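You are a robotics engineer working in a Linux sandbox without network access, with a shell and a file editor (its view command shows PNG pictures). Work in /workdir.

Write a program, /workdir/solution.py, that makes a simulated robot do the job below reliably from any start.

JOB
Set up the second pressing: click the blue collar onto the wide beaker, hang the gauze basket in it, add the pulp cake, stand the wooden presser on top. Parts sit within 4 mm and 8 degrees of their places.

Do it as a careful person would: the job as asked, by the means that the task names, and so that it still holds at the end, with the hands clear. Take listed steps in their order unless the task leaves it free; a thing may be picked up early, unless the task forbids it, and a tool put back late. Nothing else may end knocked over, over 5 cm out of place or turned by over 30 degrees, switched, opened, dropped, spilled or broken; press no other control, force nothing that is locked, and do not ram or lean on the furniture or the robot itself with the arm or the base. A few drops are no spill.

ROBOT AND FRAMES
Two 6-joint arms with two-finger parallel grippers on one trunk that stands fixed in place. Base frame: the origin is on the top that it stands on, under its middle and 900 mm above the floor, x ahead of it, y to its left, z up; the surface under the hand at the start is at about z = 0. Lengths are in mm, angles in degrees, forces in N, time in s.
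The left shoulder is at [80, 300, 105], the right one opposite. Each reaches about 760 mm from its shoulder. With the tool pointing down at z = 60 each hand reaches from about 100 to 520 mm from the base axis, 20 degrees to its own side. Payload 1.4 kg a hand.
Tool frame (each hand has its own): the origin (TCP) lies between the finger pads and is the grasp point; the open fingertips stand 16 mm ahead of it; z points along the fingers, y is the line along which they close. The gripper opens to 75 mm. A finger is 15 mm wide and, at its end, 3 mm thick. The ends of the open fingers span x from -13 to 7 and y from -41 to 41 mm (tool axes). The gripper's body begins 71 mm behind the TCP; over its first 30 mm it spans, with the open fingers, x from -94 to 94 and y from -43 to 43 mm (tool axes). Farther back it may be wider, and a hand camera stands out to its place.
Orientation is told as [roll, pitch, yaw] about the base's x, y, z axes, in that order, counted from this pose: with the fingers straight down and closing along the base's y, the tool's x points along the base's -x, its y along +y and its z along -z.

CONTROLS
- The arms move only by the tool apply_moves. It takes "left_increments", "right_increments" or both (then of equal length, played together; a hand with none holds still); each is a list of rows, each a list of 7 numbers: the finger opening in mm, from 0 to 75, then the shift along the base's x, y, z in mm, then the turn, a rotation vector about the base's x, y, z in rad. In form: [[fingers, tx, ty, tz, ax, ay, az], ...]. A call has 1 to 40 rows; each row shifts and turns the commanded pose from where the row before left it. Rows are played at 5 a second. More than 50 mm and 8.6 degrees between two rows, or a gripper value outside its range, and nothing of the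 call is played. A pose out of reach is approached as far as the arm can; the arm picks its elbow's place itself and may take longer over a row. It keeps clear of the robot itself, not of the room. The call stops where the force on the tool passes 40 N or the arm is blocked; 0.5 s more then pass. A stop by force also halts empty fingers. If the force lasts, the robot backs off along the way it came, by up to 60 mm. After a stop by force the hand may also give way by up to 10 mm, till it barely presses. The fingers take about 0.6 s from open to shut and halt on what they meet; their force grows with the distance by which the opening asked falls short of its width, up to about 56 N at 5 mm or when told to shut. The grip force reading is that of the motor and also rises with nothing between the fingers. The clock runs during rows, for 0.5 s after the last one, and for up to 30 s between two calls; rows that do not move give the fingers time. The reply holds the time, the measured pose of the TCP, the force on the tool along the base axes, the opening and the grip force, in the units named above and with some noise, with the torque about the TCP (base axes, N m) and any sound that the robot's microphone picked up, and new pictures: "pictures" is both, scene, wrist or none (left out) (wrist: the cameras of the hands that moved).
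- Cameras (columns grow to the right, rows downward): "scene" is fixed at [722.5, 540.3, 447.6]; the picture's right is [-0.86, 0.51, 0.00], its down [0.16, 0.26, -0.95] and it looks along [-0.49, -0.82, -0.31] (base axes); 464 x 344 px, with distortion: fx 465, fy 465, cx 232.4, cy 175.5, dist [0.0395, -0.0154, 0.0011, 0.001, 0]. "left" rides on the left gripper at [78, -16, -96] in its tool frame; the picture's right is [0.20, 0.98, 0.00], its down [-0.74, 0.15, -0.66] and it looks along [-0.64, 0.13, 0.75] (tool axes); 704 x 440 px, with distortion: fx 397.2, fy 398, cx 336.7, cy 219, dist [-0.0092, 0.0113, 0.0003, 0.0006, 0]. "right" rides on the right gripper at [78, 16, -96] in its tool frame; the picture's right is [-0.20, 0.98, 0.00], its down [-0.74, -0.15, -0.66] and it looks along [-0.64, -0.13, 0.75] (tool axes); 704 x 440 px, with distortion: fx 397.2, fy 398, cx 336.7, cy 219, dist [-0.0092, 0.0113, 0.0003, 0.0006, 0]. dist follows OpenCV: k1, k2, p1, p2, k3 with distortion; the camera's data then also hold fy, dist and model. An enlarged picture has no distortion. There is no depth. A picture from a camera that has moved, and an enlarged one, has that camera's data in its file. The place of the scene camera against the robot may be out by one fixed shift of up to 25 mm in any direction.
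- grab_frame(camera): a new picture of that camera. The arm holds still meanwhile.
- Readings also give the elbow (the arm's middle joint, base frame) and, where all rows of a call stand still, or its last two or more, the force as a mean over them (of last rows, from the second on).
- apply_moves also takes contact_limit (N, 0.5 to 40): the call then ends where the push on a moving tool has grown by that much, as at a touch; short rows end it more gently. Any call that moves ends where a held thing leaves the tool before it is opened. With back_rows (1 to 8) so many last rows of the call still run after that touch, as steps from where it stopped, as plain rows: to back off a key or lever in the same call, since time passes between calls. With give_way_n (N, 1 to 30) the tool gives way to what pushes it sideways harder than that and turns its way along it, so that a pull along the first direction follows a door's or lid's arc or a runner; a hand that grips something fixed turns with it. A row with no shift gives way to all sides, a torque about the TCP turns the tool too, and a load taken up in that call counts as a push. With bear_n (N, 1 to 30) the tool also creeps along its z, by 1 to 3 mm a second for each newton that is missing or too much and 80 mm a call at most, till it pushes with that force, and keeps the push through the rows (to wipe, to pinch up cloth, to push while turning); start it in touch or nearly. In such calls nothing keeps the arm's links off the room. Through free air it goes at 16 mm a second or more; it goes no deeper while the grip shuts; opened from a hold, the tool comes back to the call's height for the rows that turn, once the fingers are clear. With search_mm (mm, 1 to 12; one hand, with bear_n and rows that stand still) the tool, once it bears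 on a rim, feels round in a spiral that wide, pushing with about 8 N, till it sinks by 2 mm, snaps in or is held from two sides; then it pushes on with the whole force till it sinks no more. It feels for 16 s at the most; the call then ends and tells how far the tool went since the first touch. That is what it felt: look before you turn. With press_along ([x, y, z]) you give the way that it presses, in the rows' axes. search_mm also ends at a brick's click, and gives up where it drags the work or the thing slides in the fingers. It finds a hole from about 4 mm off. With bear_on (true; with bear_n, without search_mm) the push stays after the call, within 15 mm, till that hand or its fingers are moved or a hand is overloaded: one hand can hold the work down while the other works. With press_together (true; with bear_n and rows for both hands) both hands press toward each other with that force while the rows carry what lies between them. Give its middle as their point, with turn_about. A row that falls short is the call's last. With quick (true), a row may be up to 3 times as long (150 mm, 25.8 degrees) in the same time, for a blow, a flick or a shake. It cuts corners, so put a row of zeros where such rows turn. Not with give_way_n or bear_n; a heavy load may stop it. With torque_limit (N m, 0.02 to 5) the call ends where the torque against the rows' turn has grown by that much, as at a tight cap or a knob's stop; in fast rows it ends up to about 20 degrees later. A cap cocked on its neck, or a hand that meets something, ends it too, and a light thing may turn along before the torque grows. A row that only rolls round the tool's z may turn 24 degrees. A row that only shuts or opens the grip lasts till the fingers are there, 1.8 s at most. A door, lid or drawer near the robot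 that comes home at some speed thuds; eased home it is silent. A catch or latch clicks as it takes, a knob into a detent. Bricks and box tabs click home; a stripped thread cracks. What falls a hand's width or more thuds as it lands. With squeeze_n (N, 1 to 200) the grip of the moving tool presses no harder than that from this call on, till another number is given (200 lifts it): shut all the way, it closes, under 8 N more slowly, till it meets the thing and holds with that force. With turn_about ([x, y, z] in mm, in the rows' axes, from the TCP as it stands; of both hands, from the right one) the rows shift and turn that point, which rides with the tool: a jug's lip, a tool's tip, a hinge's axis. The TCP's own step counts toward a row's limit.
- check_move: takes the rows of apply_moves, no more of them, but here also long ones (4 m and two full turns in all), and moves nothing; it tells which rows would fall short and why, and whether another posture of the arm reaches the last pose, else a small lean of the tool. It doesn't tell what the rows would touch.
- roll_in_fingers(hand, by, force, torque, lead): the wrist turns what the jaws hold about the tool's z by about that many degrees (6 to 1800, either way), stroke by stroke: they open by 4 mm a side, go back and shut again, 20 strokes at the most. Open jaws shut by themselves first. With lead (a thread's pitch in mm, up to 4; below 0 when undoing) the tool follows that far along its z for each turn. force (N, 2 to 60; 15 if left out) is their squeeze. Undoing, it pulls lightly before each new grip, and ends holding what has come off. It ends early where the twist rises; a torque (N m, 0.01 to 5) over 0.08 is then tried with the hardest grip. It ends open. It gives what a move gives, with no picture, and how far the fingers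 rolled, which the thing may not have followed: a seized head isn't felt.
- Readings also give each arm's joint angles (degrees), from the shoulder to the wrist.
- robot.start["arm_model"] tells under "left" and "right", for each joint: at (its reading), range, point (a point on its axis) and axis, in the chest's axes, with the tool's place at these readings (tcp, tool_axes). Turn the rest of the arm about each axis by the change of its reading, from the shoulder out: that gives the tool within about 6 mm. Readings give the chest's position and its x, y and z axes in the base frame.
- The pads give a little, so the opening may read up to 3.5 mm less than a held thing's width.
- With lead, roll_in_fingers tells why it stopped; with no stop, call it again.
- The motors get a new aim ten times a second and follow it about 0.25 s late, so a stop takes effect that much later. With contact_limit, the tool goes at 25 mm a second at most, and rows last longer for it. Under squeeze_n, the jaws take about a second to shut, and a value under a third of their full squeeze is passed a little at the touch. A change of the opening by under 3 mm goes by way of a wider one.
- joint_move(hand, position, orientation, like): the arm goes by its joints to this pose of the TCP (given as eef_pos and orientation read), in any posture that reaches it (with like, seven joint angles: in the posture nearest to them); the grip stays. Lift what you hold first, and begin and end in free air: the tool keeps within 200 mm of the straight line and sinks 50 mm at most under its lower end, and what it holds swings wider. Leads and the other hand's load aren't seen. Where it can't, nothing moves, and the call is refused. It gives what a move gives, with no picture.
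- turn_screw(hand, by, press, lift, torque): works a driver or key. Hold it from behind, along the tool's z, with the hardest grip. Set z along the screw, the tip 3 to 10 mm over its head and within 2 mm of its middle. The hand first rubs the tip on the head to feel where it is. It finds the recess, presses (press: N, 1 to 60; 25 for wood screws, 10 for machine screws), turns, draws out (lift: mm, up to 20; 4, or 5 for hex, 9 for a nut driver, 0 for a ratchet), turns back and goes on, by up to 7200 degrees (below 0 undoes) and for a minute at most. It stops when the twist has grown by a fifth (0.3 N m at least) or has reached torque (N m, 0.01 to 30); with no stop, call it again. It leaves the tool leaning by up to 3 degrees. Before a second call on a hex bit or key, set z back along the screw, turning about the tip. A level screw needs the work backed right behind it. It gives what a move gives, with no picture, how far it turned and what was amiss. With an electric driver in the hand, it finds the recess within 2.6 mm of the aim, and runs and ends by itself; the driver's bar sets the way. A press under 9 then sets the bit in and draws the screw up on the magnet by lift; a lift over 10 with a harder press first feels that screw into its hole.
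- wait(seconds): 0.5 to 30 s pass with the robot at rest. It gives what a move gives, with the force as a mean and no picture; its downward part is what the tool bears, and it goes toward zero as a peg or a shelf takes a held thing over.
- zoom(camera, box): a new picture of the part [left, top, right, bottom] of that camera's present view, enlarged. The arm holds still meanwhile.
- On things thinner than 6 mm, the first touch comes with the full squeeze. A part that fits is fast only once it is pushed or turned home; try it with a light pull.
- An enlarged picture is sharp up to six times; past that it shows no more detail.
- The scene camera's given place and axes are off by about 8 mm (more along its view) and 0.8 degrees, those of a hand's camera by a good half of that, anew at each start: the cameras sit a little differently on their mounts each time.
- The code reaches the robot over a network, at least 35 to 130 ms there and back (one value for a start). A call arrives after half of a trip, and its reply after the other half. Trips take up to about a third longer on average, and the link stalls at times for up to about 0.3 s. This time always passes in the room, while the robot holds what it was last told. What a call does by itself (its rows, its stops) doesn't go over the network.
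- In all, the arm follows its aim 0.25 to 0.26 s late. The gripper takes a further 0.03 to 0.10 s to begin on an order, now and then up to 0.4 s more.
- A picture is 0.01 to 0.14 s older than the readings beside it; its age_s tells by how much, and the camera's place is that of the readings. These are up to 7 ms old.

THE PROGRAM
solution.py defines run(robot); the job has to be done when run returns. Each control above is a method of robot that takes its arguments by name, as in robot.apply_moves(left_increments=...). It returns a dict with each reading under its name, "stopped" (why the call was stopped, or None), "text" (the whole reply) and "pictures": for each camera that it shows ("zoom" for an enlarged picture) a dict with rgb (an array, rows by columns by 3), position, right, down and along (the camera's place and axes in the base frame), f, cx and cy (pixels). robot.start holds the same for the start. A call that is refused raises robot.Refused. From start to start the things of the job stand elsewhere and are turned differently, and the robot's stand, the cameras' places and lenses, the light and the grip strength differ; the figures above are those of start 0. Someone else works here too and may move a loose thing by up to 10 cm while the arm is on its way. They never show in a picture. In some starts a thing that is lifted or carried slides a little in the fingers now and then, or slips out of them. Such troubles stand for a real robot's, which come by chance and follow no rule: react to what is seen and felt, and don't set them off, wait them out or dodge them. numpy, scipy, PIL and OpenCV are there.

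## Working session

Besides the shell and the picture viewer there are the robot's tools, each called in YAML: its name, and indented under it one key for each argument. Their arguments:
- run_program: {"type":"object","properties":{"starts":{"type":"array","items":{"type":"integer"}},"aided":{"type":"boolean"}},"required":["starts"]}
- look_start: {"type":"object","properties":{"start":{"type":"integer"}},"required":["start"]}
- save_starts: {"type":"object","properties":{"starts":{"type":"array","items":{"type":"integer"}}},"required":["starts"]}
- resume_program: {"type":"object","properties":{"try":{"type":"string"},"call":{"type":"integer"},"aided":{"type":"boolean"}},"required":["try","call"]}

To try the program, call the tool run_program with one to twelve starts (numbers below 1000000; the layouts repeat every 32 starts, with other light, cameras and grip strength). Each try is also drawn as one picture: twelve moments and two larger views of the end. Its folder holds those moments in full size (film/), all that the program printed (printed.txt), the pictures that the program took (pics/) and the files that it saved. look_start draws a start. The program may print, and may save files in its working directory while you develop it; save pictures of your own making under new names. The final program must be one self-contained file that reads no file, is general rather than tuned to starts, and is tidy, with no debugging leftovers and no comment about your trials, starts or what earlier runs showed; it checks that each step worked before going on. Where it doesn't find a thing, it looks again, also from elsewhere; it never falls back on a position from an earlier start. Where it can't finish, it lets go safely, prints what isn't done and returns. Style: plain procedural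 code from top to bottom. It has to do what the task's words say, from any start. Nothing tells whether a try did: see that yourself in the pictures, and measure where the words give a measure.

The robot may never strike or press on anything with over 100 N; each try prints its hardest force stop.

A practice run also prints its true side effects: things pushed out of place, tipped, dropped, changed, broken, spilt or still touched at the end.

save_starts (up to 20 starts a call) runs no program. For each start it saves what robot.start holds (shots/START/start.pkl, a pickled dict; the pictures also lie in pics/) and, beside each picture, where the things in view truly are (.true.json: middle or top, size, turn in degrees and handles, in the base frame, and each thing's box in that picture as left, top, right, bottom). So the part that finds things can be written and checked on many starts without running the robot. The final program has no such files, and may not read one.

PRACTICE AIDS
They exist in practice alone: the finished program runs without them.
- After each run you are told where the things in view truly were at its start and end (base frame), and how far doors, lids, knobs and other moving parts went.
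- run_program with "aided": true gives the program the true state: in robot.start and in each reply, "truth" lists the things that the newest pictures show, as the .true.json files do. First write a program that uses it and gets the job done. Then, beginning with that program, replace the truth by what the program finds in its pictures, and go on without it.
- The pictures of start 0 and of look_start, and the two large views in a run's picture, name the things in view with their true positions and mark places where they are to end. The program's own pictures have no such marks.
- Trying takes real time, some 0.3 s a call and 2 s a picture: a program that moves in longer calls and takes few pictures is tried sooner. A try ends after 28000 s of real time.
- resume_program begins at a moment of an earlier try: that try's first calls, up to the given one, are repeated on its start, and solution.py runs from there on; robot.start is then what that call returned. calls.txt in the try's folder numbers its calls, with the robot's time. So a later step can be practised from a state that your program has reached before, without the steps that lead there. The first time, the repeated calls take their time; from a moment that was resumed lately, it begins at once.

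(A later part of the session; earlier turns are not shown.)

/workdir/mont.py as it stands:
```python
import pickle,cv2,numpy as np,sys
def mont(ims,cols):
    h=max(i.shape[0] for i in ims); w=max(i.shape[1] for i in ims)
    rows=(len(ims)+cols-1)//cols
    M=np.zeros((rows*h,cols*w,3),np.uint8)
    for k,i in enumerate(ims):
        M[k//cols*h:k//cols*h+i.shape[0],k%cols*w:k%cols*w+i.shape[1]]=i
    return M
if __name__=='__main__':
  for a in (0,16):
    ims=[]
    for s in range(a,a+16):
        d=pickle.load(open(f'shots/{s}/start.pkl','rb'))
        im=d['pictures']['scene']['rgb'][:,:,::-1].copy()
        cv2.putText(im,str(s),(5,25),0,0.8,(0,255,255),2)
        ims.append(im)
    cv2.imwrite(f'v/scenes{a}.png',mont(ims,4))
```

run_program:
  starts: [293,294,295,296,297,298,299,300]

```text
start 293: the program ran to its end; ended at 360 s after 214 calls; force stops 0; side effects: none; picture: runs/054_start293/film.png
truly, at the start (base frame, mm): wide steel beaker middle [228.0, 15.0, 40.0], turned -90.0 degrees; gauze basket middle [193.0, -161.0, 30.0], turned -67.0 degrees; pulp cake middle [374.0, -67.0, 15.0], turned -83.0 degrees; wooden presser middle [345.0, 45.0, 39.0], turned -90.0 degrees; blue collar middle [243.0, 238.0, 8.0], turned 8.0 degrees; strainer middle [446.0, 206.0, 76.0], turned -140.0 degrees; coconut pulp middle [511.0, 259.0, 67.0]; steel tumbler middle [344.0, -187.0, 53.0], turned -90.0 degrees; steel pot middle [513.0, 261.0, 50.0], turned -90.0 degrees; mixer cord middle [497.0, -223.0, 18.0]; square bowl middle [341.0, 417.0, 32.0], turned -78.0 degrees; kitchen scale tare button middle [545.0, -364.0, 19.0], slid to -0.0 (shut 0.0, open 2.0); garlic bowl middle [220.0, -330.0, 12.0], turned -90.0 degrees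; chilli paste bowl middle [235.0, 397.0, 18.0], turned -90.0 degrees; square plate middle [296.0, 456.0, 8.0], turned -85.0 degrees; steel saucer middle [374.0, -67.0, 4.0], turned -83.0 degrees
truly, at the end (base frame, mm): wide steel beaker middle [228.0, 15.0, 40.0], turned -90.0 degrees; gauze basket middle [213.0, -18.0, 75.0], turned -113.0 degrees; pulp cake middle [228.0, 16.0, 62.0], turned -38.0 degrees; wooden presser middle [228.0, 15.0, 114.0], turned -135.0 degrees; blue collar middle [197.0, 4.0, 78.0], turned -161.0 degrees; garlic bowl middle [220.0, -330.0, 12.0], turned -90.0 degrees; steel tumbler middle [344.0, -187.0, 53.0], turned -90.0 degrees; mixer plug middle [260.0, -573.0, 210.0], turned -180.0 degrees; chilli paste bowl middle [235.0, 397.0, 18.0], turned -90.0 degrees; square bowl middle [341.0, 417.0, 32.0], turned -78.0 degrees; socket switch middle [182.0, -580.0, 209.0], turned to 8.0 degrees (shut -8.0, open 8.0); strainer middle [446.0, 206.0, 76.0], turned -140.0 degrees; square plate middle [296.0, 456.0, 8.0], turned -85.0 degrees; coconut pulp middle [511.0, 259.0, 67.0]; steel pot middle [513.0, 261.0, 50.0], turned -90.0 degrees; mixer cord middle [497.0, -223.0, 18.0]
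truly, parts that move: kitchen scale tare button slides from 0 (shut) to 2 (open) mm: -0 at the start, -0 to -0 on the way, -0 at the end; mixer speed dial turns from 0 (shut) to 105 (open) degrees: -0 at the start, -0 to -0 on the way, -0 at the end; mixer coupler turns from 0 (shut) to 360 (open) degrees: -0 at the start, -0 to -0 on the way, -0 at the end; mixer reset button slides from 0 (shut) to 3 (open) mm: -0 at the start, -0 to -0 on the way, -0 at the end; socket switch turns from -8 (shut) to 8 (open) degrees: 8 at the start, 8 to 8 on the way, 8 at the end
The second pressing is set up.

start 294: the program ran to its end; ended at 336 s after 201 calls; force stops 0; side effects: none; picture: runs/054_start294/film.png
truly, at the start (base frame, mm): wide steel beaker middle [228.0, 15.0, 40.0], turned -90.0 degrees; gauze basket middle [207.0, -183.0, 30.0], turned -85.0 degrees; pulp cake middle [353.0, -82.0, 15.0], turned -95.0 degrees; wooden presser middle [345.0, 45.0, 39.0], turned -90.0 degrees; blue collar middle [269.0, 209.0, 8.0], turned 79.0 degrees; strainer middle [447.0, 206.0, 76.0], turned -140.0 degrees; coconut pulp middle [512.0, 259.0, 67.0]; steel tumbler middle [344.0, -187.0, 53.0], turned -90.0 degrees; steel pot middle [513.0, 261.0, 50.0], turned -90.0 degrees; mixer cord middle [497.0, -223.0, 18.0]; square bowl middle [341.0, 417.0, 32.0], turned -78.0 degrees; kitchen scale tare button middle [545.0, -364.0, 19.0], slid to -0.0 (shut 0.0, open 2.0); garlic bowl middle [220.0, -330.0, 12.0], turned -90.0 degrees; chilli paste bowl middle [235.0, 397.0, 18.0], turned -90.0 degrees; square plate middle [296.0, 456.0, 8.0], turned -85.0 degrees; steel saucer middle [353.0, -82.0, 4.0], turned -95.0 degrees
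truly, at the end (base frame, mm): wide steel beaker middle [228.0, 15.0, 40.0], turned -90.0 degrees; gauze basket middle [203.0, -12.0, 75.0], turned -133.0 degrees; pulp cake middle [227.0, 15.0, 62.0], turned -66.0 degrees; wooden presser middle [229.0, 15.0, 114.0], turned -134.0 degrees; blue collar middle [228.0, 48.0, 78.0], turned 90.0 degrees; peeled garlic clove middle [230.0, -331.0, 8.0]; garlic bowl middle [220.0, -330.0, 12.0], turned -90.0 degrees; peeled garlic clove middle [210.0, -328.0, 8.0]; steel tumbler middle [344.0, -187.0, 53.0], turned -90.0 degrees; chilli paste bowl middle [235.0, 397.0, 18.0], turned -90.0 degrees; mixer plug middle [260.0, -573.0, 210.0], turned -180.0 degrees; square bowl middle [341.0, 417.0, 32.0], turned -78.0 degrees; strainer middle [447.0, 206.0, 76.0], turned -140.0 degrees; square plate middle [296.0, 456.0, 8.0], turned -85.0 degrees; coconut pulp middle [512.0, 259.0, 67.0]; steel pot middle [513.0, 261.0, 50.0], turned -90.0 degrees
truly, parts that move: kitchen scale tare button slides from 0 (shut) to 2 (open) mm: -0 at the start, -0 to -0 on the way, -0 at the end; mixer speed dial turns from 0 (shut) to 105 (open) degrees: -0 at the start, -0 to -0 on the way, -0 at the end; mixer reset button slides from 0 (shut) to 3 (open) mm: -0 at the start, -0 to -0 on the way, -0 at the end; socket switch turns from -8 (shut) to 8 (open) degrees: 8 at the start, 8 to 8 on the way, 8 at the end
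The second pressing is set up.

start 295: the program ran to its end; ended at 369 s after 210 calls; force stops 0; side effects: none; picture: runs/054_start295/film.png
truly, at the start (base frame, mm): wide steel beaker middle [228.0, 15.0, 40.0], turned -90.0 degrees; gauze basket middle [202.0, -175.0, 30.0], turned -99.0 degrees; pulp cake middle [355.0, -60.0, 15.0], turned -89.0 degrees; wooden presser middle [345.0, 45.0, 39.0], turned -90.0 degrees; blue collar middle [269.0, 219.0, 8.0], turned -12.0 degrees; strainer middle [446.0, 206.0, 76.0], turned -140.0 degrees; coconut pulp middle [510.0, 259.0, 67.0]; steel tumbler middle [344.0, -187.0, 53.0], turned -90.0 degrees; steel pot middle [513.0, 261.0, 50.0], turned -90.0 degrees; mixer cord middle [497.0, -223.0, 18.0]; square bowl middle [341.0, 417.0, 32.0], turned -78.0 degrees; kitchen scale tare button middle [545.0, -364.0, 19.0], slid to -0.0 (shut 0.0, open 2.0); garlic bowl middle [220.0, -330.0, 12.0], turned -90.0 degrees; chilli paste bowl middle [235.0, 397.0, 18.0], turned -90.0 degrees; square plate middle [296.0, 456.0, 8.0], turned -85.0 degrees; steel saucer middle [355.0, -60.0, 4.0], turned -89.0 degrees
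truly, at the end (base frame, mm): wide steel beaker middle [228.0, 15.0, 40.0], turned -90.0 degrees; gauze basket middle [220.0, -21.0, 75.0], turned -102.0 degrees; pulp cake middle [229.0, 15.0, 62.0], turned -58.0 degrees; wooden presser middle [228.0, 15.0, 114.0], turned -135.0 degrees; blue collar middle [200.0, -2.0, 78.0], turned -149.0 degrees; peeled garlic clove middle [230.0, -331.0, 8.0]; garlic bowl middle [220.0, -330.0, 12.0], turned -90.0 degrees; steel tumbler middle [344.0, -187.0, 53.0], turned -90.0 degrees; chilli paste bowl middle [235.0, 397.0, 18.0], turned -90.0 degrees; mixer plug middle [260.0, -573.0, 210.0], turned -180.0 degrees; square bowl middle [341.0, 417.0, 32.0], turned -78.0 degrees; socket switch middle [182.0, -580.0, 209.0], turned to 8.0 degrees (shut -8.0, open 8.0); strainer middle [446.0, 206.0, 76.0], turned -140.0 degrees; square plate middle [296.0, 456.0, 8.0], turned -85.0 degrees; coconut pulp middle [510.0, 259.0, 67.0]; steel pot middle [513.0, 261.0, 50.0], turned -90.0 degrees
truly, parts that move: kitchen scale tare button slides from 0 (shut) to 2 (open) mm: -0 at the start, -0 to -0 on the way, -0 at the end; top right counter unit drawer slides from 0 (shut) to 475 (open) mm: 0 at the start, 0 to 0 on the way, 0 at the end; mixer reset button slides from 0 (shut) to 3 (open) mm: -0 at the start, -0 to -0 on the way, -0 at the end; socket switch turns from -8 (shut) to 8 (open) degrees: 8 at the start, 8 to 8 on the way, 8 at the end; mixer speed dial turns from 0 (shut) to 105 (open) degrees: -0 at the start, -0 to -0 on the way, -0 at the end
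The second pressing is set up.

start 296: the program ran to its end; ended at 354 s after 208 calls; force stops 0; side effects: none; picture: runs/054_start296/film.png
truly, at the start (base frame, mm): wide steel beaker middle [228.0, 15.0, 40.0], turned -90.0 degrees; gauze basket middle [182.0, -175.0, 30.0], turned -105.0 degrees; pulp cake middle [372.0, -66.0, 15.0], turned -100.0 degrees; wooden presser middle [345.0, 45.0, 39.0], turned -90.0 degrees; blue collar middle [230.0, 189.0, 8.0], turned -164.0 degrees; strainer middle [446.0, 206.0, 76.0], turned -140.0 degrees; coconut pulp middle [511.0, 259.0, 67.0]; steel tumbler middle [344.0, -187.0, 53.0], turned -90.0 degrees; steel pot middle [513.0, 261.0, 50.0], turned -90.0 degrees; mixer cord middle [497.0, -223.0, 18.0]; square bowl middle [341.0, 417.0, 32.0], turned -78.0 degrees; kitchen scale tare button middle [545.0, -364.0, 19.0], slid to -0.0 (shut 0.0, open 2.0); garlic bowl middle [220.0, -330.0, 12.0], turned -90.0 degrees; chilli paste bowl middle [235.0, 397.0, 18.0], turned -90.0 degrees; square plate middle [296.0, 456.0, 8.0], turned -85.0 degrees; steel saucer middle [372.0, -66.0, 4.0], turned -100.0 degrees
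truly, at the end (base frame, mm): wide steel beaker middle [228.0, 15.0, 40.0], turned -90.0 degrees; gauze basket middle [195.0, -1.0, 75.0], turned -154.0 degrees; pulp cake middle [227.0, 16.0, 62.0], turned -159.0 degrees; wooden presser middle [227.0, 16.0, 114.0], turned -135.0 degrees; blue collar middle [199.0, 29.0, 78.0], turned 154.0 degrees; peeled garlic clove middle [230.0, -331.0, 8.0]; garlic bowl middle [220.0, -330.0, 12.0], turned -90.0 degrees; peeled garlic clove middle [210.0, -328.0, 8.0]; steel tumbler middle [344.0, -187.0, 53.0], turned -90.0 degrees; mixer plug middle [260.0, -573.0, 210.0], turned -180.0 degrees; chilli paste bowl middle [235.0, 397.0, 18.0], turned -90.0 degrees; square bowl middle [341.0, 417.0, 32.0], turned -78.0 degrees; socket switch middle [182.0, -580.0, 209.0], turned to 8.0 degrees (shut -8.0, open 8.0); strainer middle [446.0, 206.0, 76.0], turned -140.0 degrees; square plate middle [296.0, 456.0, 8.0], turned -85.0 degrees; coconut pulp middle [511.0, 259.0, 67.0]
truly, parts that move: kitchen scale tare button slides from 0 (shut) to 2 (open) mm: -0 at the start, -0 to -0 on the way, -0 at the end; mixer speed dial turns from 0 (shut) to 105 (open) degrees: -0 at the start, -0 to -0 on the way, -0 at the end; mixer reset button slides from 0 (shut) to 3 (open) mm: -0 at the start, -0 to -0 on the way, -0 at the end; socket switch turns from -8 (shut) to 8 (open) degrees: 8 at the start, 8 to 8 on the way, 8 at the end; mixer coupler turns from 0 (shut) to 360 (open) degrees: -0 at the start, -0 to -0 on the way, -0 at the end
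The second pressing is set up.

start 297: the program ran to its end; ended at 386 s after 237 calls; force stops 0; side effects: none; picture: runs/054_start297/film.png
truly, at the start (base frame, mm): wide steel beaker middle [228.0, -185.0, 40.0], turned -90.0 degrees; gauze basket middle [211.0, -354.0, 30.0], turned -94.0 degrees; pulp cake middle [383.0, -283.0, 15.0], turned -88.0 degrees; wooden presser middle [345.0, -155.0, 39.0], turned -90.0 degrees; blue collar middle [135.0, -9.0, 8.0], turned 93.0 degrees; steel saucer middle [383.0, -283.0, 4.0], turned -88.0 degrees; square bowl middle [341.0, 217.0, 32.0], turned -78.0 degrees; steel tumbler middle [344.0, -387.0, 53.0], turned -90.0 degrees; mixer speed dial middle [524.0, -256.0, 89.0], turned to -0.0 degrees (shut 0.0, open 105.0); square plate middle [296.0, 256.0, 8.0], turned -85.0 degrees; teaspoon middle [500.0, 365.0, 7.0], turned -6.0 degrees; mixer cord middle [497.0, -423.0, 18.0]; mixer reset button middle [590.0, -196.0, 86.0], slid to -0.0 (shut 0.0, open 3.0); mixer grinder middle [628.0, -302.0, 100.0], turned -132.0 degrees; coconut pulp middle [511.0, 60.0, 67.0]; steel pot middle [513.0, 61.0, 50.0], turned -90.0 degrees
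truly, at the end (base frame, mm): wide steel beaker middle [228.0, -185.0, 40.0], turned -90.0 degrees; gauze basket middle [210.0, -215.0, 75.0], turned -123.0 degrees; wooden presser middle [228.0, -185.0, 114.0], turned -165.0 degrees; blue collar middle [228.0, -152.0, 78.0], turned 91.0 degrees; steel tumbler middle [344.0, -387.0, 53.0], turned -90.0 degrees; square bowl middle [341.0, 217.0, 32.0], turned -78.0 degrees; square plate middle [296.0, 256.0, 8.0], turned -85.0 degrees; chilli paste bowl middle [235.0, 197.0, 18.0], turned -90.0 degrees; steel saucer middle [383.0, -283.0, 4.0], turned -88.0 degrees; mixer speed dial middle [524.0, -256.0, 89.0], turned to -0.0 degrees (shut 0.0, open 105.0); peeled garlic clove middle [210.0, -528.0, 8.0]; garlic bowl middle [220.0, -530.0, 12.0], turned -90.0 degrees; mixer cord middle [497.0, -423.0, 18.0]; teaspoon middle [500.0, 365.0, 7.0], turned -6.0 degrees; mixer coupler middle [628.0, -302.0, 184.0], turned to -0.0 degrees (shut 0.0, open 360.0); strainer middle [447.0, 6.0, 76.0], turned -139.0 degrees
truly, parts that move: mixer speed dial turns from 0 (shut) to 105 (open) degrees: -0 at the start, -0 to -0 on the way, -0 at the end; mixer reset button slides from 0 (shut) to 3 (open) mm: -0 at the start, -0 to -0 on the way, -0 at the end; kitchen scale tare button slides from 0 (shut) to 2 (open) mm: -0 at the start, -0 to -0 on the way, -0 at the end; socket switch turns from -8 (shut) to 8 (open) degrees: 8 at the start, 8 to 8 on the way, 8 at the end; mixer coupler turns from 0 (shut) to 360 (open) degrees: -0 at the start, -0 to -0 on the way, -0 at the end
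The second pressing is set up.

start 298: the program ran to its end; ended at 366 s after 213 calls; force stops 0; side effects: none; picture: runs/054_start298/film.png
truly, at the start (base frame, mm): wide steel beaker middle [228.0, 15.0, 40.0], turned -90.0 degrees; gauze basket middle [165.0, -159.0, 30.0], turned -98.0 degrees; pulp cake middle [379.0, -52.0, 15.0], turned -87.0 degrees; wooden presser middle [345.0, 45.0, 39.0], turned -90.0 degrees; blue collar middle [238.0, 193.0, 8.0], turned 16.0 degrees; strainer middle [446.0, 206.0, 76.0], turned -140.0 degrees; coconut pulp middle [511.0, 259.0, 67.0]; steel tumbler middle [344.0, -187.0, 53.0], turned -90.0 degrees; steel pot middle [513.0, 261.0, 50.0], turned -90.0 degrees; mixer cord middle [497.0, -223.0, 18.0]; square bowl middle [341.0, 417.0, 32.0], turned -78.0 degrees; kitchen scale tare button middle [545.0, -364.0, 19.0], slid to -0.0 (shut 0.0, open 2.0); peeled garlic clove middle [230.0, -331.0, 8.0]; garlic bowl middle [220.0, -330.0, 12.0], turned -90.0 degrees; peeled garlic clove middle [210.0, -328.0, 8.0]; square plate middle [296.0, 456.0, 8.0], turned -85.0 degrees
truly, at the end (base frame, mm): wide steel beaker middle [228.0, 15.0, 40.0], turned -90.0 degrees; gauze basket middle [194.0, 2.0, 75.0], turned -159.0 degrees; pulp cake middle [228.0, 13.0, 62.0], turned -147.0 degrees; wooden presser middle [227.0, 13.0, 114.0], turned -135.0 degrees; blue collar middle [219.0, 46.0, 78.0], turned 106.0 degrees; peeled garlic clove middle [230.0, -331.0, 8.0]; garlic bowl middle [220.0, -330.0, 12.0], turned -90.0 degrees; peeled garlic clove middle [210.0, -328.0, 8.0]; steel tumbler middle [344.0, -187.0, 53.0], turned -90.0 degrees; mixer plug middle [260.0, -573.0, 210.0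], turned -180.0 degrees; socket switch middle [182.0, -580.0, 209.0], turned to 8.0 degrees (shut -8.0, open 8.0); strainer middle [446.0, 206.0, 76.0], turned -140.0 degrees; coconut pulp middle [511.0, 259.0, 67.0]; steel pot middle [513.0, 261.0, 50.0], turned -90.0 degrees; mixer cord middle [497.0, -223.0, 18.0]; steel saucer middle [379.0, -52.0, 4.0], turned -87.0 degrees
truly, parts that move: kitchen scale tare button slides from 0 (shut) to 2 (open) mm: -0 at the start, -0 to -0 on the way, -0 at the end; mixer reset button slides from 0 (shut) to 3 (open) mm: -0 at the start, -0 to -0 on the way, -0 at the end; mixer speed dial turns from 0 (shut) to 105 (open) degrees: -0 at the start, -0 to -0 on the way, -0 at the end; socket switch turns from -8 (shut) to 8 (open) degrees: 8 at the start, 8 to 8 on the way, 8 at the end
The second pressing is set up.

start 299: the program ran to its end; ended at 327 s after 200 calls; force stops 0; side effects: none; picture: runs/054_start299/film.png
truly, at the start (base frame, mm): wide steel beaker middle [228.0, 115.0, 40.0], turned -90.0 degrees; gauze basket middle [163.0, -118.0, 30.0], turned -178.0 degrees; pulp cake middle [388.0, 56.0, 15.0], turned -94.0 degrees; wooden presser middle [165.0, -6.0, 39.0], turned 153.0 degrees; blue collar middle [250.0, 301.0, 8.0], turned 5.0 degrees; strainer middle [445.0, 308.0, 76.0], turned -141.0 degrees; coconut pulp middle [510.0, 360.0, 67.0]; steel pot middle [513.0, 361.0, 50.0], turned -90.0 degrees; kitchen scale tare button middle [545.0, -264.0, 19.0], slid to -0.0 (shut 0.0, open 2.0); garlic bowl middle [220.0, -230.0, 12.0], turned -90.0 degrees; mixer cord middle [497.0, -123.0, 18.0]; steel tumbler middle [344.0, -87.0, 53.0], turned -90.0 degrees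; mixer plug middle [260.0, -473.0, 210.0], turned -180.0 degrees; kitchen scale middle [600.0, -350.0, 9.0], turned 180.0 degrees; square bowl middle [341.0, 517.0, 32.0], turned -78.0 degrees; steel saucer middle [388.0, 56.0, 4.0], turned -94.0 degrees
truly, at the end (base frame, mm): wide steel beaker middle [228.0, 115.0, 40.0], turned -90.0 degrees; gauze basket middle [193.0, 115.0, 75.0], turned -178.0 degrees; wooden presser middle [228.0, 116.0, 114.0], turned -178.0 degrees; blue collar middle [259.0, 125.0, 78.0], turned 18.0 degrees; mixer plug middle [260.0, -473.0, 210.0], turned -180.0 degrees; socket switch middle [182.0, -480.0, 209.0], turned to 8.0 degrees (shut -8.0, open 8.0); garlic bowl middle [220.0, -230.0, 12.0], turned -90.0 degrees; strainer middle [445.0, 308.0, 76.0], turned -141.0 degrees; steel tumbler middle [344.0, -87.0, 53.0], turned -90.0 degrees; chilli paste bowl middle [235.0, 497.0, 18.0], turned -90.0 degrees; coconut pulp middle [510.0, 360.0, 67.0]; square bowl middle [341.0, 517.0, 32.0], turned -78.0 degrees; steel pot middle [513.0, 361.0, 50.0], turned -90.0 degrees; square plate middle [296.0, 556.0, 8.0], turned -85.0 degrees; kitchen scale tare button middle [545.0, -264.0, 19.0], slid to -0.0 (shut 0.0, open 2.0); steel saucer middle [388.0, 56.0, 4.0], turned -94.0 degrees
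truly, parts that move: kitchen scale tare button slides from 0 (shut) to 2 (open) mm: -0 at the start, -0 to -0 on the way, -0 at the end; mixer speed dial turns from 0 (shut) to 105 (open) degrees: -0 at the start, -0 to -0 on the way, -0 at the end; mixer coupler turns from 0 (shut) to 360 (open) degrees: -0 at the start, -0 to -0 on the way, -0 at the end; mixer reset button slides from 0 (shut) to 3 (open) mm: -0 at the start, -0 to -0 on the way, -0 at the end; socket switch turns from -8 (shut) to 8 (open) degrees: 8 at the start, 8 to 8 on the way, 8 at the end
The second pressing is set up.

start 300: the program ran to its end; ended at 342 s after 203 calls; force stops 0; side effects: none; picture: runs/054_start300/film.png
truly, at the start (base frame, mm): wide steel beaker middle [175.0, -61.0, 40.0], turned 94.0 degrees; gauze basket middle [190.0, -246.0, 30.0], turned -91.0 degrees; pulp cake middle [367.0, -183.0, 15.0], turned -96.0 degrees; wooden presser middle [345.0, -55.0, 39.0], turned -90.0 degrees; blue collar middle [168.0, 128.0, 8.0], turned 171.0 degrees; steel tumbler middle [344.0, -287.0, 53.0], turned -90.0 degrees; square bowl middle [341.0, 317.0, 32.0], turned -78.0 degrees; mixer cord middle [497.0, -323.0, 18.0]; square plate middle [296.0, 356.0, 8.0], turned -85.0 degrees; steel saucer middle [367.0, -183.0, 4.0], turned -96.0 degrees; strainer middle [447.0, 106.0, 76.0], turned -139.0 degrees; coconut pulp middle [511.0, 160.0, 67.0]; chilli paste bowl middle [235.0, 297.0, 18.0], turned -90.0 degrees; steel pot middle [513.0, 161.0, 50.0], turned -90.0 degrees; mixer speed dial middle [524.0, -156.0, 89.0], turned to -0.0 degrees (shut 0.0, open 105.0); teaspoon middle [500.0, 465.0, 7.0], turned -6.0 degrees
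truly, at the end (base frame, mm): wide steel beaker middle [175.0, -61.0, 40.0], turned 94.0 degrees; gauze basket middle [171.0, -96.0, 75.0], turned -96.0 degrees; pulp cake middle [175.0, -61.0, 62.0], turned -52.0 degrees; wooden presser middle [176.0, -60.0, 114.0], turned -134.0 degrees; blue collar middle [149.0, -81.0, 78.0], turned -143.0 degrees; steel tumbler middle [344.0, -287.0, 53.0], turned -90.0 degrees; chilli paste bowl middle [235.0, 297.0, 18.0], turned -90.0 degrees; square bowl middle [341.0, 317.0, 32.0], turned -78.0 degrees; square plate middle [296.0, 356.0, 8.0], turned -85.0 degrees; peeled garlic clove middle [230.0, -431.0, 8.0]; garlic bowl middle [220.0, -430.0, 12.0], turned -90.0 degrees; steel saucer middle [367.0, -183.0, 4.0], turned -96.0 degrees; strainer middle [447.0, 106.0, 76.0], turned -139.0 degrees; mixer cord middle [497.0, -323.0, 18.0]; mixer speed dial middle [524.0, -156.0, 89.0], turned to -0.0 degrees (shut 0.0, open 105.0); coconut pulp middle [511.0, 160.0, 67.0]
truly, parts that move: mixer speed dial turns from 0 (shut) to 105 (open) degrees: -0 at the start, -0 to -0 on the way, -0 at the end; mixer reset button slides from 0 (shut) to 3 (open) mm: -0 at the start, -0 to -0 on the way, -0 at the end
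The second pressing is set up.
```

run_program:
  starts: [301,302,303,304,305,306,307,308]

```text
start 301: the program ran to its end; ended at 401 s after 245 calls; force stops 0; side effects: none; picture: runs/055_start301/film.png
truly, at the start (base frame, mm): wide steel beaker middle [163.0, 11.0, 40.0], turned -104.0 degrees; gauze basket middle [151.0, -146.0, 30.0], turned 166.0 degrees; pulp cake middle [350.0, -67.0, 15.0], turned -56.0 degrees; wooden presser middle [345.0, 45.0, 39.0], turned -90.0 degrees; blue collar middle [252.0, 203.0, 8.0], turned -106.0 degrees; strainer middle [446.0, 206.0, 76.0], turned -139.0 degrees; coconut pulp middle [511.0, 259.0, 67.0]; steel tumbler middle [344.0, -187.0, 53.0], turned -90.0 degrees; steel pot middle [513.0, 261.0, 50.0], turned -90.0 degrees; mixer cord middle [497.0, -223.0, 18.0]; square bowl middle [341.0, 417.0, 32.0], turned -78.0 degrees; kitchen scale tare button middle [545.0, -364.0, 19.0], slid to -0.0 (shut 0.0, open 2.0); peeled garlic clove middle [230.0, -331.0, 8.0]; garlic bowl middle [220.0, -330.0, 12.0], turned -90.0 degrees; chilli paste bowl middle [235.0, 397.0, 18.0], turned -90.0 degrees; square plate middle [296.0, 456.0, 8.0], turned -85.0 degrees
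truly, at the end (base frame, mm): wide steel beaker middle [163.0, 11.0, 40.0], turned -104.0 degrees; gauze basket middle [147.0, 41.0, 75.0], turned 118.0 degrees; pulp cake middle [163.0, 10.0, 62.0], turned 39.0 degrees; wooden presser middle [163.0, 10.0, 114.0], turned -119.0 degrees; blue collar middle [140.0, -13.0, 78.0], turned -134.0 degrees; chilli paste bowl middle [235.0, 397.0, 18.0], turned -90.0 degrees; peeled garlic clove middle [230.0, -331.0, 8.0]; garlic bowl middle [220.0, -330.0, 12.0], turned -90.0 degrees; steel tumbler middle [344.0, -187.0, 53.0], turned -90.0 degrees; square bowl middle [341.0, 417.0, 32.0], turned -78.0 degrees; mixer plug middle [260.0, -573.0, 210.0], turned -180.0 degrees; strainer middle [446.0, 206.0, 76.0], turned -139.0 degrees; square plate middle [296.0, 456.0, 8.0], turned -85.0 degrees; coconut pulp middle [511.0, 259.0, 67.0]; steel pot middle [513.0, 261.0, 50.0], turned -90.0 degrees; mixer cord middle [497.0, -223.0, 18.0]
truly, parts that move: kitchen scale tare button slides from 0 (shut) to 2 (open) mm: -0 at the start, -0 to -0 on the way, -0 at the end; mixer speed dial turns from 0 (shut) to 105 (open) degrees: -0 at the start, -0 to -0 on the way, -0 at the end; mixer coupler turns from 0 (shut) to 360 (open) degrees: -0 at the start, -0 to -0 on the way, -0 at the end; mixer reset button slides from 0 (shut) to 3 (open) mm: -0 at the start, -0 to -0 on the way, -0 at the end; top right counter unit drawer slides from 0 (shut) to 475 (open) mm: 0 at the start, 0 to 0 on the way, 0 at the end; socket switch turns from -8 (shut) to 8 (open) degrees: 8 at the start, 8 to 8 on the way, 8 at the end
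The second pressing is set up.

start 302: the program ran to its end; ended at 402 s after 238 calls; force stops 0; side effects: none; picture: runs/055_start302/film.png
truly, at the start (base frame, mm): wide steel beaker middle [228.0, 15.0, 40.0], turned -90.0 degrees; gauze basket middle [183.0, -173.0, 30.0], turned -103.0 degrees; pulp cake middle [375.0, -50.0, 15.0], turned -89.0 degrees; wooden presser middle [345.0, 45.0, 39.0], turned -90.0 degrees; blue collar middle [240.0, 205.0, 8.0], turned -143.0 degrees; strainer middle [445.0, 206.0, 76.0], turned -140.0 degrees; coconut pulp middle [511.0, 259.0, 67.0]; steel tumbler middle [344.0, -187.0, 53.0], turned -90.0 degrees; steel pot middle [513.0, 261.0, 50.0], turned -90.0 degrees; mixer cord middle [497.0, -223.0, 18.0]; square bowl middle [341.0, 417.0, 32.0], turned -78.0 degrees; kitchen scale tare button middle [545.0, -364.0, 19.0], slid to -0.0 (shut 0.0, open 2.0); garlic bowl middle [220.0, -330.0, 12.0], turned -90.0 degrees; chilli paste bowl middle [235.0, 397.0, 18.0], turned -90.0 degrees; square plate middle [296.0, 456.0, 8.0], turned -85.0 degrees; mixer speed dial middle [524.0, -56.0, 89.0], turned to -0.0 degrees (shut 0.0, open 105.0)
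truly, at the end (base frame, mm): wide steel beaker middle [228.0, 15.0, 40.0], turned -90.0 degrees; gauze basket middle [241.0, -19.0, 75.0], turned -71.0 degrees; pulp cake middle [228.0, 16.0, 62.0], turned -164.0 degrees; wooden presser middle [229.0, 15.0, 114.0], turned -136.0 degrees; blue collar middle [198.0, 2.0, 78.0], turned -157.0 degrees; garlic bowl middle [220.0, -330.0, 12.0], turned -90.0 degrees; steel tumbler middle [344.0, -187.0, 53.0], turned -90.0 degrees; chilli paste bowl middle [235.0, 397.0, 18.0], turned -90.0 degrees; mixer plug middle [260.0, -573.0, 210.0], turned -180.0 degrees; square bowl middle [341.0, 417.0, 32.0], turned -78.0 degrees; strainer middle [445.0, 206.0, 76.0], turned -140.0 degrees; square plate middle [296.0, 456.0, 8.0], turned -85.0 degrees; coconut pulp middle [511.0, 259.0, 67.0]; steel pot middle [513.0, 261.0, 50.0], turned -90.0 degrees; mixer cord middle [497.0, -223.0, 18.0]; steel saucer middle [375.0, -50.0, 4.0], turned -89.0 degrees
truly, parts that move: kitchen scale tare button slides from 0 (shut) to 2 (open) mm: -0 at the start, -0 to -0 on the way, -0 at the end; mixer speed dial turns from 0 (shut) to 105 (open) degrees: -0 at the start, -0 to -0 on the way, -0 at the end; mixer reset button slides from 0 (shut) to 3 (open) mm: -0 at the start, -0 to -0 on the way, -0 at the end; socket switch turns from -8 (shut) to 8 (open) degrees: 8 at the start, 8 to 8 on the way, 8 at the end; mixer coupler turns from 0 (shut) to 360 (open) degrees: -0 at the start, -0 to -0 on the way, -0 at the end
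The second pressing is set up.

start 303: the program ran to its end; ended at 449 s after 276 calls; force stops 0; side effects: none; picture: runs/055_start303/film.png
truly, at the start (base frame, mm): wide steel beaker middle [228.0, 15.0, 40.0], turned -90.0 degrees; gauze basket middle [118.0, -148.0, 30.0], turned -39.0 degrees; pulp cake middle [372.0, -74.0, 15.0], turned -94.0 degrees; wooden presser middle [345.0, 45.0, 39.0], turned -90.0 degrees; blue collar middle [302.0, 183.0, 8.0], turned 180.0 degrees; strainer middle [446.0, 206.0, 76.0], turned -140.0 degrees; coconut pulp middle [512.0, 259.0, 67.0]; steel tumbler middle [344.0, -187.0, 53.0], turned -90.0 degrees; steel pot middle [513.0, 261.0, 50.0], turned -90.0 degrees; mixer cord middle [497.0, -223.0, 18.0]; square bowl middle [341.0, 417.0, 32.0], turned -78.0 degrees; kitchen scale tare button middle [545.0, -364.0, 19.0], slid to -0.0 (shut 0.0, open 2.0); peeled garlic clove middle [230.0, -331.0, 8.0]; garlic bowl middle [220.0, -330.0, 12.0], turned -90.0 degrees; chilli paste bowl middle [235.0, 397.0, 18.0], turned -90.0 degrees; square plate middle [296.0, 456.0, 8.0], turned -85.0 degrees
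truly, at the end (base frame, mm): wide steel beaker middle [228.0, 15.0, 40.0], turned -90.0 degrees; gauze basket middle [195.0, 3.0, 75.0], turned -160.0 degrees; pulp cake middle [229.0, 15.0, 62.0], turned -49.0 degrees; wooden presser middle [229.0, 15.0, 114.0], turned -135.0 degrees; blue collar middle [211.0, 43.0, 78.0], turned 120.0 degrees; peeled garlic clove middle [230.0, -331.0, 8.0]; garlic bowl middle [220.0, -330.0, 12.0], turned -90.0 degrees; steel tumbler middle [344.0, -187.0, 53.0], turned -90.0 degrees; chilli paste bowl middle [235.0, 397.0, 18.0], turned -90.0 degrees; mixer plug middle [260.0, -573.0, 210.0], turned -180.0 degrees; square bowl middle [341.0, 417.0, 32.0], turned -79.0 degrees; strainer middle [446.0, 206.0, 76.0], turned -140.0 degrees; socket switch middle [182.0, -580.0, 209.0], turned to 8.0 degrees (shut -8.0, open 8.0); square plate middle [296.0, 456.0, 8.0], turned -85.0 degrees; coconut pulp middle [512.0, 259.0, 67.0]; steel pot middle [513.0, 261.0, 50.0], turned -90.0 degrees
truly, parts that move: kitchen scale tare button slides from 0 (shut) to 2 (open) mm: -0 at the start, -0 to -0 on the way, -0 at the end; mixer speed dial turns from 0 (shut) to 105 (open) degrees: -0 at the start, -0 to -0 on the way, -0 at the end; top right counter unit drawer slides from 0 (shut) to 475 (open) mm: 0 at the start, 0 to 0 on the way, 0 at the end; mixer reset button slides from 0 (shut) to 3 (open) mm: -0 at the start, -0 to -0 on the way, -0 at the end; socket switch turns from -8 (shut) to 8 (open) degrees: 8 at the start, 8 to 8 on the way, 8 at the end; mixer coupler turns from 0 (shut) to 360 (open) degrees: -0 at the start, -0 to -0 on the way, -0 at the end
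Trying the collar again: the collar isn't under the hand.
The second pressing is set up.

start 304: the program ran to its end; ended at 337 s after 202 calls; force stops 0; side effects: none; picture: runs/055_start304/film.png
truly, at the start (base frame, mm): wide steel beaker middle [228.0, 65.0, 40.0], turned -90.0 degrees; gauze basket middle [177.0, -118.0, 30.0], turned 109.0 degrees; pulp cake middle [355.0, -18.0, 15.0], turned -84.0 degrees; wooden presser middle [345.0, 95.0, 39.0], turned -90.0 degrees; blue collar middle [231.0, 270.0, 8.0], turned -155.0 degrees; strainer middle [447.0, 257.0, 76.0], turned -139.0 degrees; coconut pulp middle [511.0, 311.0, 67.0]; steel pot middle [513.0, 311.0, 50.0], turned -90.0 degrees; steel tumbler middle [344.0, -137.0, 53.0], turned -90.0 degrees; kitchen scale tare button middle [545.0, -314.0, 19.0], slid to -0.0 (shut 0.0, open 2.0); mixer cord middle [497.0, -173.0, 18.0]; square bowl middle [341.0, 467.0, 32.0], turned -78.0 degrees; garlic bowl middle [220.0, -280.0, 12.0], turned -90.0 degrees; chilli paste bowl middle [235.0, 447.0, 18.0], turned -90.0 degrees; kitchen scale middle [600.0, -400.0, 9.0], turned 180.0 degrees; square plate middle [296.0, 506.0, 8.0], turned -85.0 degrees
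truly, at the end (base frame, mm): wide steel beaker middle [228.0, 65.0, 40.0], turned -90.0 degrees; gauze basket middle [236.0, 100.0, 75.0], turned 79.0 degrees; wooden presser middle [227.0, 65.0, 114.0], turned -105.0 degrees; blue collar middle [195.0, 66.0, 78.0], turned 179.0 degrees; mixer plug middle [260.0, -523.0, 210.0], turned -180.0 degrees; socket switch middle [182.0, -530.0, 209.0], turned to 8.0 degrees (shut -8.0, open 8.0); peeled garlic clove middle [230.0, -281.0, 8.0]; garlic bowl middle [220.0, -280.0, 12.0], turned -90.0 degrees; peeled garlic clove middle [210.0, -278.0, 8.0]; strainer middle [447.0, 257.0, 76.0], turned -139.0 degrees; chilli paste bowl middle [235.0, 447.0, 18.0], turned -90.0 degrees; steel tumbler middle [344.0, -137.0, 53.0], turned -90.0 degrees; square bowl middle [341.0, 467.0, 32.0], turned -78.0 degrees; coconut pulp middle [511.0, 311.0, 67.0]; square plate middle [296.0, 506.0, 8.0], turned -85.0 degrees; steel pot middle [513.0, 311.0, 50.0], turned -90.0 degrees
truly, parts that move: kitchen scale tare button slides from 0 (shut) to 2 (open) mm: -0 at the start, -0 to -0 on the way, -0 at the end; mixer reset button slides from 0 (shut) to 3 (open) mm: -0 at the start, -0 to -0 on the way, -0 at the end; mixer speed dial turns from 0 (shut) to 105 (open) degrees: -0 at the start, -0 to -0 on the way, -0 at the end; socket switch turns from -8 (shut) to 8 (open) degrees: 8 at the start, 8 to 8 on the way, 8 at the end
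The second pressing is set up.

start 305: the program ran to its end; ended at 442 s after 279 calls; force stops 0; side effects: none; picture: runs/055_start305/film.png
truly, at the start (base frame, mm): wide steel beaker middle [228.0, 65.0, 40.0], turned -90.0 degrees; gauze basket middle [197.0, -121.0, 30.0], turned -89.0 degrees; pulp cake middle [375.0, -23.0, 15.0], turned -90.0 degrees; wooden presser middle [345.0, 95.0, 39.0], turned -90.0 degrees; blue collar middle [266.0, 249.0, 8.0], turned 32.0 degrees; strainer middle [446.0, 257.0, 76.0], turned -139.0 degrees; coconut pulp middle [511.0, 310.0, 67.0]; steel pot middle [513.0, 311.0, 50.0], turned -90.0 degrees; steel tumbler middle [344.0, -137.0, 53.0], turned -90.0 degrees; kitchen scale tare button middle [545.0, -314.0, 19.0], slid to -0.0 (shut 0.0, open 2.0); mixer cord middle [497.0, -173.0, 18.0]; square bowl middle [341.0, 467.0, 32.0], turned -78.0 degrees; garlic bowl middle [220.0, -280.0, 12.0], turned -90.0 degrees; chilli paste bowl middle [235.0, 447.0, 18.0], turned -90.0 degrees; kitchen scale middle [600.0, -400.0, 9.0], turned 180.0 degrees; square plate middle [296.0, 506.0, 8.0], turned -85.0 degrees
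truly, at the end (base frame, mm): wide steel beaker middle [228.0, 65.0, 40.0], turned -90.0 degrees; gauze basket middle [231.0, 29.0, 75.0], turned -85.0 degrees; pulp cake middle [228.0, 64.0, 62.0], turned -166.0 degrees; wooden presser middle [227.0, 65.0, 114.0], turned -136.0 degrees; blue collar middle [234.0, 97.0, 78.0], turned 80.0 degrees; mixer plug middle [260.0, -523.0, 210.0], turned -180.0 degrees; garlic bowl middle [220.0, -280.0, 12.0], turned -90.0 degrees; steel tumbler middle [344.0, -137.0, 53.0], turned -90.0 degrees; chilli paste bowl middle [235.0, 447.0, 18.0], turned -90.0 degrees; strainer middle [446.0, 257.0, 76.0], turned -139.0 degrees; square bowl middle [341.0, 467.0, 32.0], turned -78.0 degrees; coconut pulp middle [511.0, 310.0, 67.0]; square plate middle [296.0, 506.0, 8.0], turned -85.0 degrees; steel pot middle [513.0, 311.0, 50.0], turned -90.0 degrees; mixer cord middle [497.0, -173.0, 18.0]; kitchen scale tare button middle [545.0, -314.0, 19.0], slid to -0.0 (shut 0.0, open 2.0)
truly, parts that move: kitchen scale tare button slides from 0 (shut) to 2 (open) mm: -0 at the start, -0 to -0 on the way, -0 at the end; socket switch turns from -8 (shut) to 8 (open) degrees: 8 at the start, 8 to 8 on the way, 8 at the end; mixer coupler turns from 0 (shut) to 360 (open) degrees: -0 at the start, -0 to -0 on the way, -0 at the end; mixer reset button slides from 0 (shut) to 3 (open) mm: -0 at the start, -0 to -0 on the way, -0 at the end; mixer speed dial turns from 0 (shut) to 105 (open) degrees: -0 at the start, -0 to -0 on the way, -0 at the end
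The second pressing is set up.

start 306: the program ran to its end; ended at 361 s after 209 calls; force stops 0; side effects: none; picture: runs/055_start306/film.png
truly, at the start (base frame, mm): wide steel beaker middle [228.0, -285.0, 40.0], turned -90.0 degrees; gauze basket middle [158.0, -456.0, 30.0], turned -113.0 degrees; pulp cake middle [369.0, -373.0, 15.0], turned -86.0 degrees; wooden presser middle [345.0, -255.0, 39.0], turned -90.0 degrees; blue collar middle [165.0, -134.0, 8.0], turned -8.0 degrees; mixer speed dial middle [524.0, -356.0, 89.0], turned to -0.0 degrees (shut 0.0, open 105.0); steel saucer middle [369.0, -373.0, 4.0], turned -86.0 degrees; teaspoon middle [500.0, 265.0, 7.0], turned -6.0 degrees; mixer reset button middle [590.0, -296.0, 86.0], slid to -0.0 (shut 0.0, open 3.0); square bowl middle [341.0, 117.0, 32.0], turned -78.0 degrees; square plate middle [296.0, 156.0, 8.0], turned -85.0 degrees; steel tumbler middle [344.0, -487.0, 53.0], turned -90.0 degrees; strainer middle [447.0, -94.0, 76.0], turned -139.0 degrees; mixer grinder middle [628.0, -402.0, 100.0], turned -132.0 degrees; mixer coupler middle [628.0, -402.0, 184.0], turned to -0.0 degrees (shut 0.0, open 360.0); mixer cord middle [497.0, -523.0, 18.0]
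truly, at the end (base frame, mm): wide steel beaker middle [228.0, -285.0, 40.0], turned -90.0 degrees; gauze basket middle [213.0, -318.0, 75.0], turned -111.0 degrees; wooden presser middle [227.0, -285.0, 114.0], turned -150.0 degrees; blue collar middle [242.0, -314.0, 78.0], turned -64.0 degrees; steel saucer middle [369.0, -373.0, 4.0], turned -86.0 degrees; steel tumbler middle [344.0, -487.0, 53.0], turned -90.0 degrees; square plate middle [296.0, 156.0, 8.0], turned -85.0 degrees; square bowl middle [341.0, 117.0, 32.0], turned -78.0 degrees; mixer speed dial middle [524.0, -356.0, 89.0], turned to -0.0 degrees (shut 0.0, open 105.0); strainer middle [447.0, -94.0, 76.0], turned -139.0 degrees; teaspoon middle [500.0, 265.0, 7.0], turned -6.0 degrees; mixer reset button middle [590.0, -296.0, 86.0], slid to -0.0 (shut 0.0, open 3.0); mixer coupler middle [628.0, -402.0, 184.0], turned to -0.0 degrees (shut 0.0, open 360.0); mixer cord middle [497.0, -523.0, 18.0]; peeled garlic clove middle [210.0, -628.0, 8.0]; garlic bowl middle [220.0, -630.0, 12.0], turned -90.0 degrees
truly, parts that move: mixer speed dial turns from 0 (shut) to 105 (open) degrees: -0 at the start, -0 to -0 on the way, -0 at the end; mixer reset button slides from 0 (shut) to 3 (open) mm: -0 at the start, -0 to -0 on the way, -0 at the end; mixer coupler turns from 0 (shut) to 360 (open) degrees: -0 at the start, -0 to -0 on the way, -0 at the end
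Trying the basket again: the basket's handle points another way.
The second pressing is set up.

start 307: the program ran to its end; ended at 328 s after 196 calls; force stops 0; side effects: none; picture: runs/055_start307/film.png
truly, at the start (base frame, mm): wide steel beaker middle [228.0, -285.0, 40.0], turned -90.0 degrees; gauze basket middle [182.0, -476.0, 30.0], turned 74.0 degrees; pulp cake middle [384.0, -360.0, 15.0], turned -94.0 degrees; wooden presser middle [345.0, -255.0, 39.0], turned -90.0 degrees; blue collar middle [174.0, -73.0, 8.0], turned 18.0 degrees; steel saucer middle [384.0, -360.0, 4.0], turned -94.0 degrees; mixer speed dial middle [524.0, -356.0, 89.0], turned to -0.0 degrees (shut 0.0, open 105.0); teaspoon middle [500.0, 265.0, 7.0], turned -6.0 degrees; mixer reset button middle [590.0, -296.0, 86.0], slid to -0.0 (shut 0.0, open 3.0); square bowl middle [341.0, 117.0, 32.0], turned -78.0 degrees; square plate middle [296.0, 156.0, 8.0], turned -85.0 degrees; steel tumbler middle [344.0, -487.0, 53.0], turned -90.0 degrees; strainer middle [447.0, -94.0, 76.0], turned -139.0 degrees; mixer grinder middle [628.0, -402.0, 100.0], turned -132.0 degrees; mixer coupler middle [628.0, -402.0, 184.0], turned to -0.0 degrees (shut 0.0, open 360.0); mixer cord middle [497.0, -523.0, 18.0]
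truly, at the end (base frame, mm): wide steel beaker middle [228.0, -285.0, 40.0], turned -90.0 degrees; gauze basket middle [202.0, -261.0, 75.0], turned 137.0 degrees; wooden presser middle [227.0, -284.0, 114.0], turned 165.0 degrees; blue collar middle [244.0, -313.0, 78.0], turned -60.0 degrees; square plate middle [296.0, 156.0, 8.0], turned -85.0 degrees; steel tumbler middle [344.0, -487.0, 53.0], turned -90.0 degrees; steel saucer middle [384.0, -360.0, 4.0], turned -94.0 degrees; square bowl middle [341.0, 117.0, 32.0], turned -78.0 degrees; chilli paste bowl middle [235.0, 97.0, 18.0], turned -90.0 degrees; mixer speed dial middle [524.0, -356.0, 89.0], turned to -0.0 degrees (shut 0.0, open 105.0); strainer middle [447.0, -94.0, 76.0], turned -139.0 degrees; mixer reset button middle [590.0, -296.0, 86.0], slid to -0.0 (shut 0.0, open 3.0); mixer coupler middle [628.0, -402.0, 184.0], turned to -0.0 degrees (shut 0.0, open 360.0); mixer cord middle [497.0, -523.0, 18.0]; peeled garlic clove middle [210.0, -628.0, 8.0]; garlic bowl middle [220.0, -630.0, 12.0], turned -90.0 degrees
truly, parts that move: mixer speed dial turns from 0 (shut) to 105 (open) degrees: -0 at the start, -0 to -0 on the way, -0 at the end; mixer reset button slides from 0 (shut) to 3 (open) mm: -0 at the start, -0 to -0 on the way, -0 at the end; mixer coupler turns from 0 (shut) to 360 (open) degrees: -0 at the start, -0 to -0 on the way, -0 at the end
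The second pressing is set up.

start 308: the program ran to its end; ended at 407 s after 261 calls; force stops 0; side effects: none; picture: runs/055_start308/film.png
truly, at the start (base frame, mm): wide steel beaker middle [228.0, 15.0, 40.0], turned -90.0 degrees; gauze basket middle [214.0, -149.0, 30.0], turned -85.0 degrees; pulp cake middle [380.0, -75.0, 15.0], turned -87.0 degrees; wooden presser middle [345.0, 45.0, 39.0], turned -90.0 degrees; blue collar middle [189.0, 190.0, 8.0], turned -91.0 degrees; strainer middle [447.0, 206.0, 76.0], turned -139.0 degrees; coconut pulp middle [511.0, 260.0, 67.0]; steel tumbler middle [344.0, -187.0, 53.0], turned -90.0 degrees; steel pot middle [513.0, 261.0, 50.0], turned -90.0 degrees; mixer cord middle [497.0, -223.0, 18.0]; square bowl middle [341.0, 417.0, 32.0], turned -78.0 degrees; kitchen scale tare button middle [545.0, -364.0, 19.0], slid to -0.0 (shut 0.0, open 2.0); chilli paste bowl middle [235.0, 397.0, 18.0], turned -90.0 degrees; square plate middle [296.0, 456.0, 8.0], turned -85.0 degrees; steel saucer middle [380.0, -75.0, 4.0], turned -87.0 degrees; mixer speed dial middle [524.0, -56.0, 89.0], turned to -0.0 degrees (shut 0.0, open 105.0)
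truly, at the end (base frame, mm): wide steel beaker middle [228.0, 15.0, 40.0], turned -90.0 degrees; gauze basket middle [219.0, -20.0, 75.0], turned -101.0 degrees; pulp cake middle [229.0, 15.0, 62.0], turned -43.0 degrees; wooden presser middle [228.0, 14.0, 114.0], turned -133.0 degrees; blue collar middle [206.0, 39.0, 78.0], turned 133.0 degrees; garlic bowl middle [220.0, -330.0, 12.0], turned -90.0 degrees; steel tumbler middle [344.0, -187.0, 53.0], turned -90.0 degrees; mixer plug middle [260.0, -573.0, 210.0], turned -180.0 degrees; chilli paste bowl middle [235.0, 397.0, 18.0], turned -90.0 degrees; socket switch middle [182.0, -580.0, 209.0], turned to 8.0 degrees (shut -8.0, open 8.0); square bowl middle [341.0, 417.0, 32.0], turned -78.0 degrees; strainer middle [447.0, 206.0, 76.0], turned -139.0 degrees; square plate middle [296.0, 456.0, 8.0], turned -85.0 degrees; coconut pulp middle [511.0, 260.0, 67.0]; mixer cord middle [497.0, -223.0, 18.0]; steel pot middle [513.0, 261.0, 50.0], turned -90.0 degrees
truly, parts that move: kitchen scale tare button slides from 0 (shut) to 2 (open) mm: -0 at the start, -0 to -0 on the way, -0 at the end; mixer speed dial turns from 0 (shut) to 105 (open) degrees: -0 at the start, -0 to -0 on the way, -0 at the end; mixer coupler turns from 0 (shut) to 360 (open) degrees: -0 at the start, -0 to -0 on the way, -0 at the end; mixer reset button slides from 0 (shut) to 3 (open) mm: -0 at the start, -0 to -0 on the way, -0 at the end; socket switch turns from -8 (shut) to 8 (open) degrees: 8 at the start, 8 to 8 on the way, 8 at the end
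The second pressing is set up.
```

```bash
cd /workdir; cmp solution.py final_v3.py && echo same; for s in 054_start299 055_start304 055_start306 055_start307; do echo $s; ls runs/$s/pics | grep png | tr '\n' ' '; echo; done; cat mv.py; tail -3 runs/055_start304/calls.txt
```

```text
same
054_start299
000_left.png 000_right.png 000_scene.png 004_left.png 006_left.png 009_left.png 011_left.png 014_left.png 020_right.png 022_right.png 025_right.png 027_right.png 030_right.png 041_left.png 045_left.png 049_left.png 063_left.png 065_left.png 082_left.png 090_left.png 094_left.png 097_left.png 111_left.png 113_left.png 131_left.png 139_left.png 142_left.png 146_left.png 158_left.png 160_left.png 178_left.png 181_left.png 189_left.png 192_left.png 195_left.png 209_left.png 211_left.png 228_left.png 231_left.png 
055_start304
000_left.png 000_right.png 000_scene.png 004_left.png 006_left.png 009_left.png 012_left.png 014_left.png 020_right.png 022_right.png 025_right.png 028_right.png 030_right.png 041_left.png 044_left.png 048_left.png 062_left.png 064_left.png 086_left.png 094_right.png 098_right.png 102_right.png 114_right.png 117_right.png 140_right.png 148_right.png 151_right.png 154_right.png 167_right.png 169_right.png 184_right.png 187_right.png 195_left.png 198_left.png 202_left.png 214_left.png 216_left.png 233_left.png 
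055_start306
000_left.png 000_right.png 000_scene.png 004_left.png 006_left.png 009_left.png 012_left.png 014_left.png 020_right.png 022_right.png 025_right.png 028_right.png 030_right.png 041_right.png 045_right.png 049_right.png 062_right.png 065_right.png 083_right.png 091_right.png 095_right.png 102_right.png 106_right.png 109_right.png 123_right.png 125_right.png 144_right.png 152_right.png 155_right.png 159_right.png 171_right.png 173_right.png 190_right.png 194_right.png 197_right.png 205_right.png 208_right.png 211_right.png 223_right.png 225_right.png 241_right.png 
055_start307
000_left.png 000_right.png 000_scene.png 004_left.png 006_left.png 009_left.png 011_left.png 014_left.png 020_right.png 022_right.png 025_right.png 027_right.png 030_right.png 041_right.png 045_right.png 049_right.png 064_right.png 066_right.png 083_right.png 091_right.png 095_right.png 099_right.png 112_right.png 114_right.png 133_right.png 140_right.png 144_right.png 147_right.png 160_right.png 162_right.png 178_right.png 181_right.png 189_right.png 192_right.png 196_right.png 208_right.png 210_right.png 227_right.png 
import sys,cv2,glob
from mont import mont
d=glob.glob('runs/%s*'%sys.argv[1])[0];ids=[int(x) for x in sys.argv[2].split(',')]
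ims=[cv2.imread('%s/dv/%02d.jpg'%(d,i)) for i in ids];s=float(sys.argv[4]) if len(sys.argv)>4 else 1
cv2.imwrite('v/a.png',mont([cv2.resize(i,None,fx=s,fy=s,interpolation=cv2.INTER_AREA) for i in ims if i is not None],int(sys.argv[3]) if len(sys.argv)>3 else 2))
200 332.4 s apply_moves
201 333.2 s apply_moves
202 336.8 s apply_moves
```

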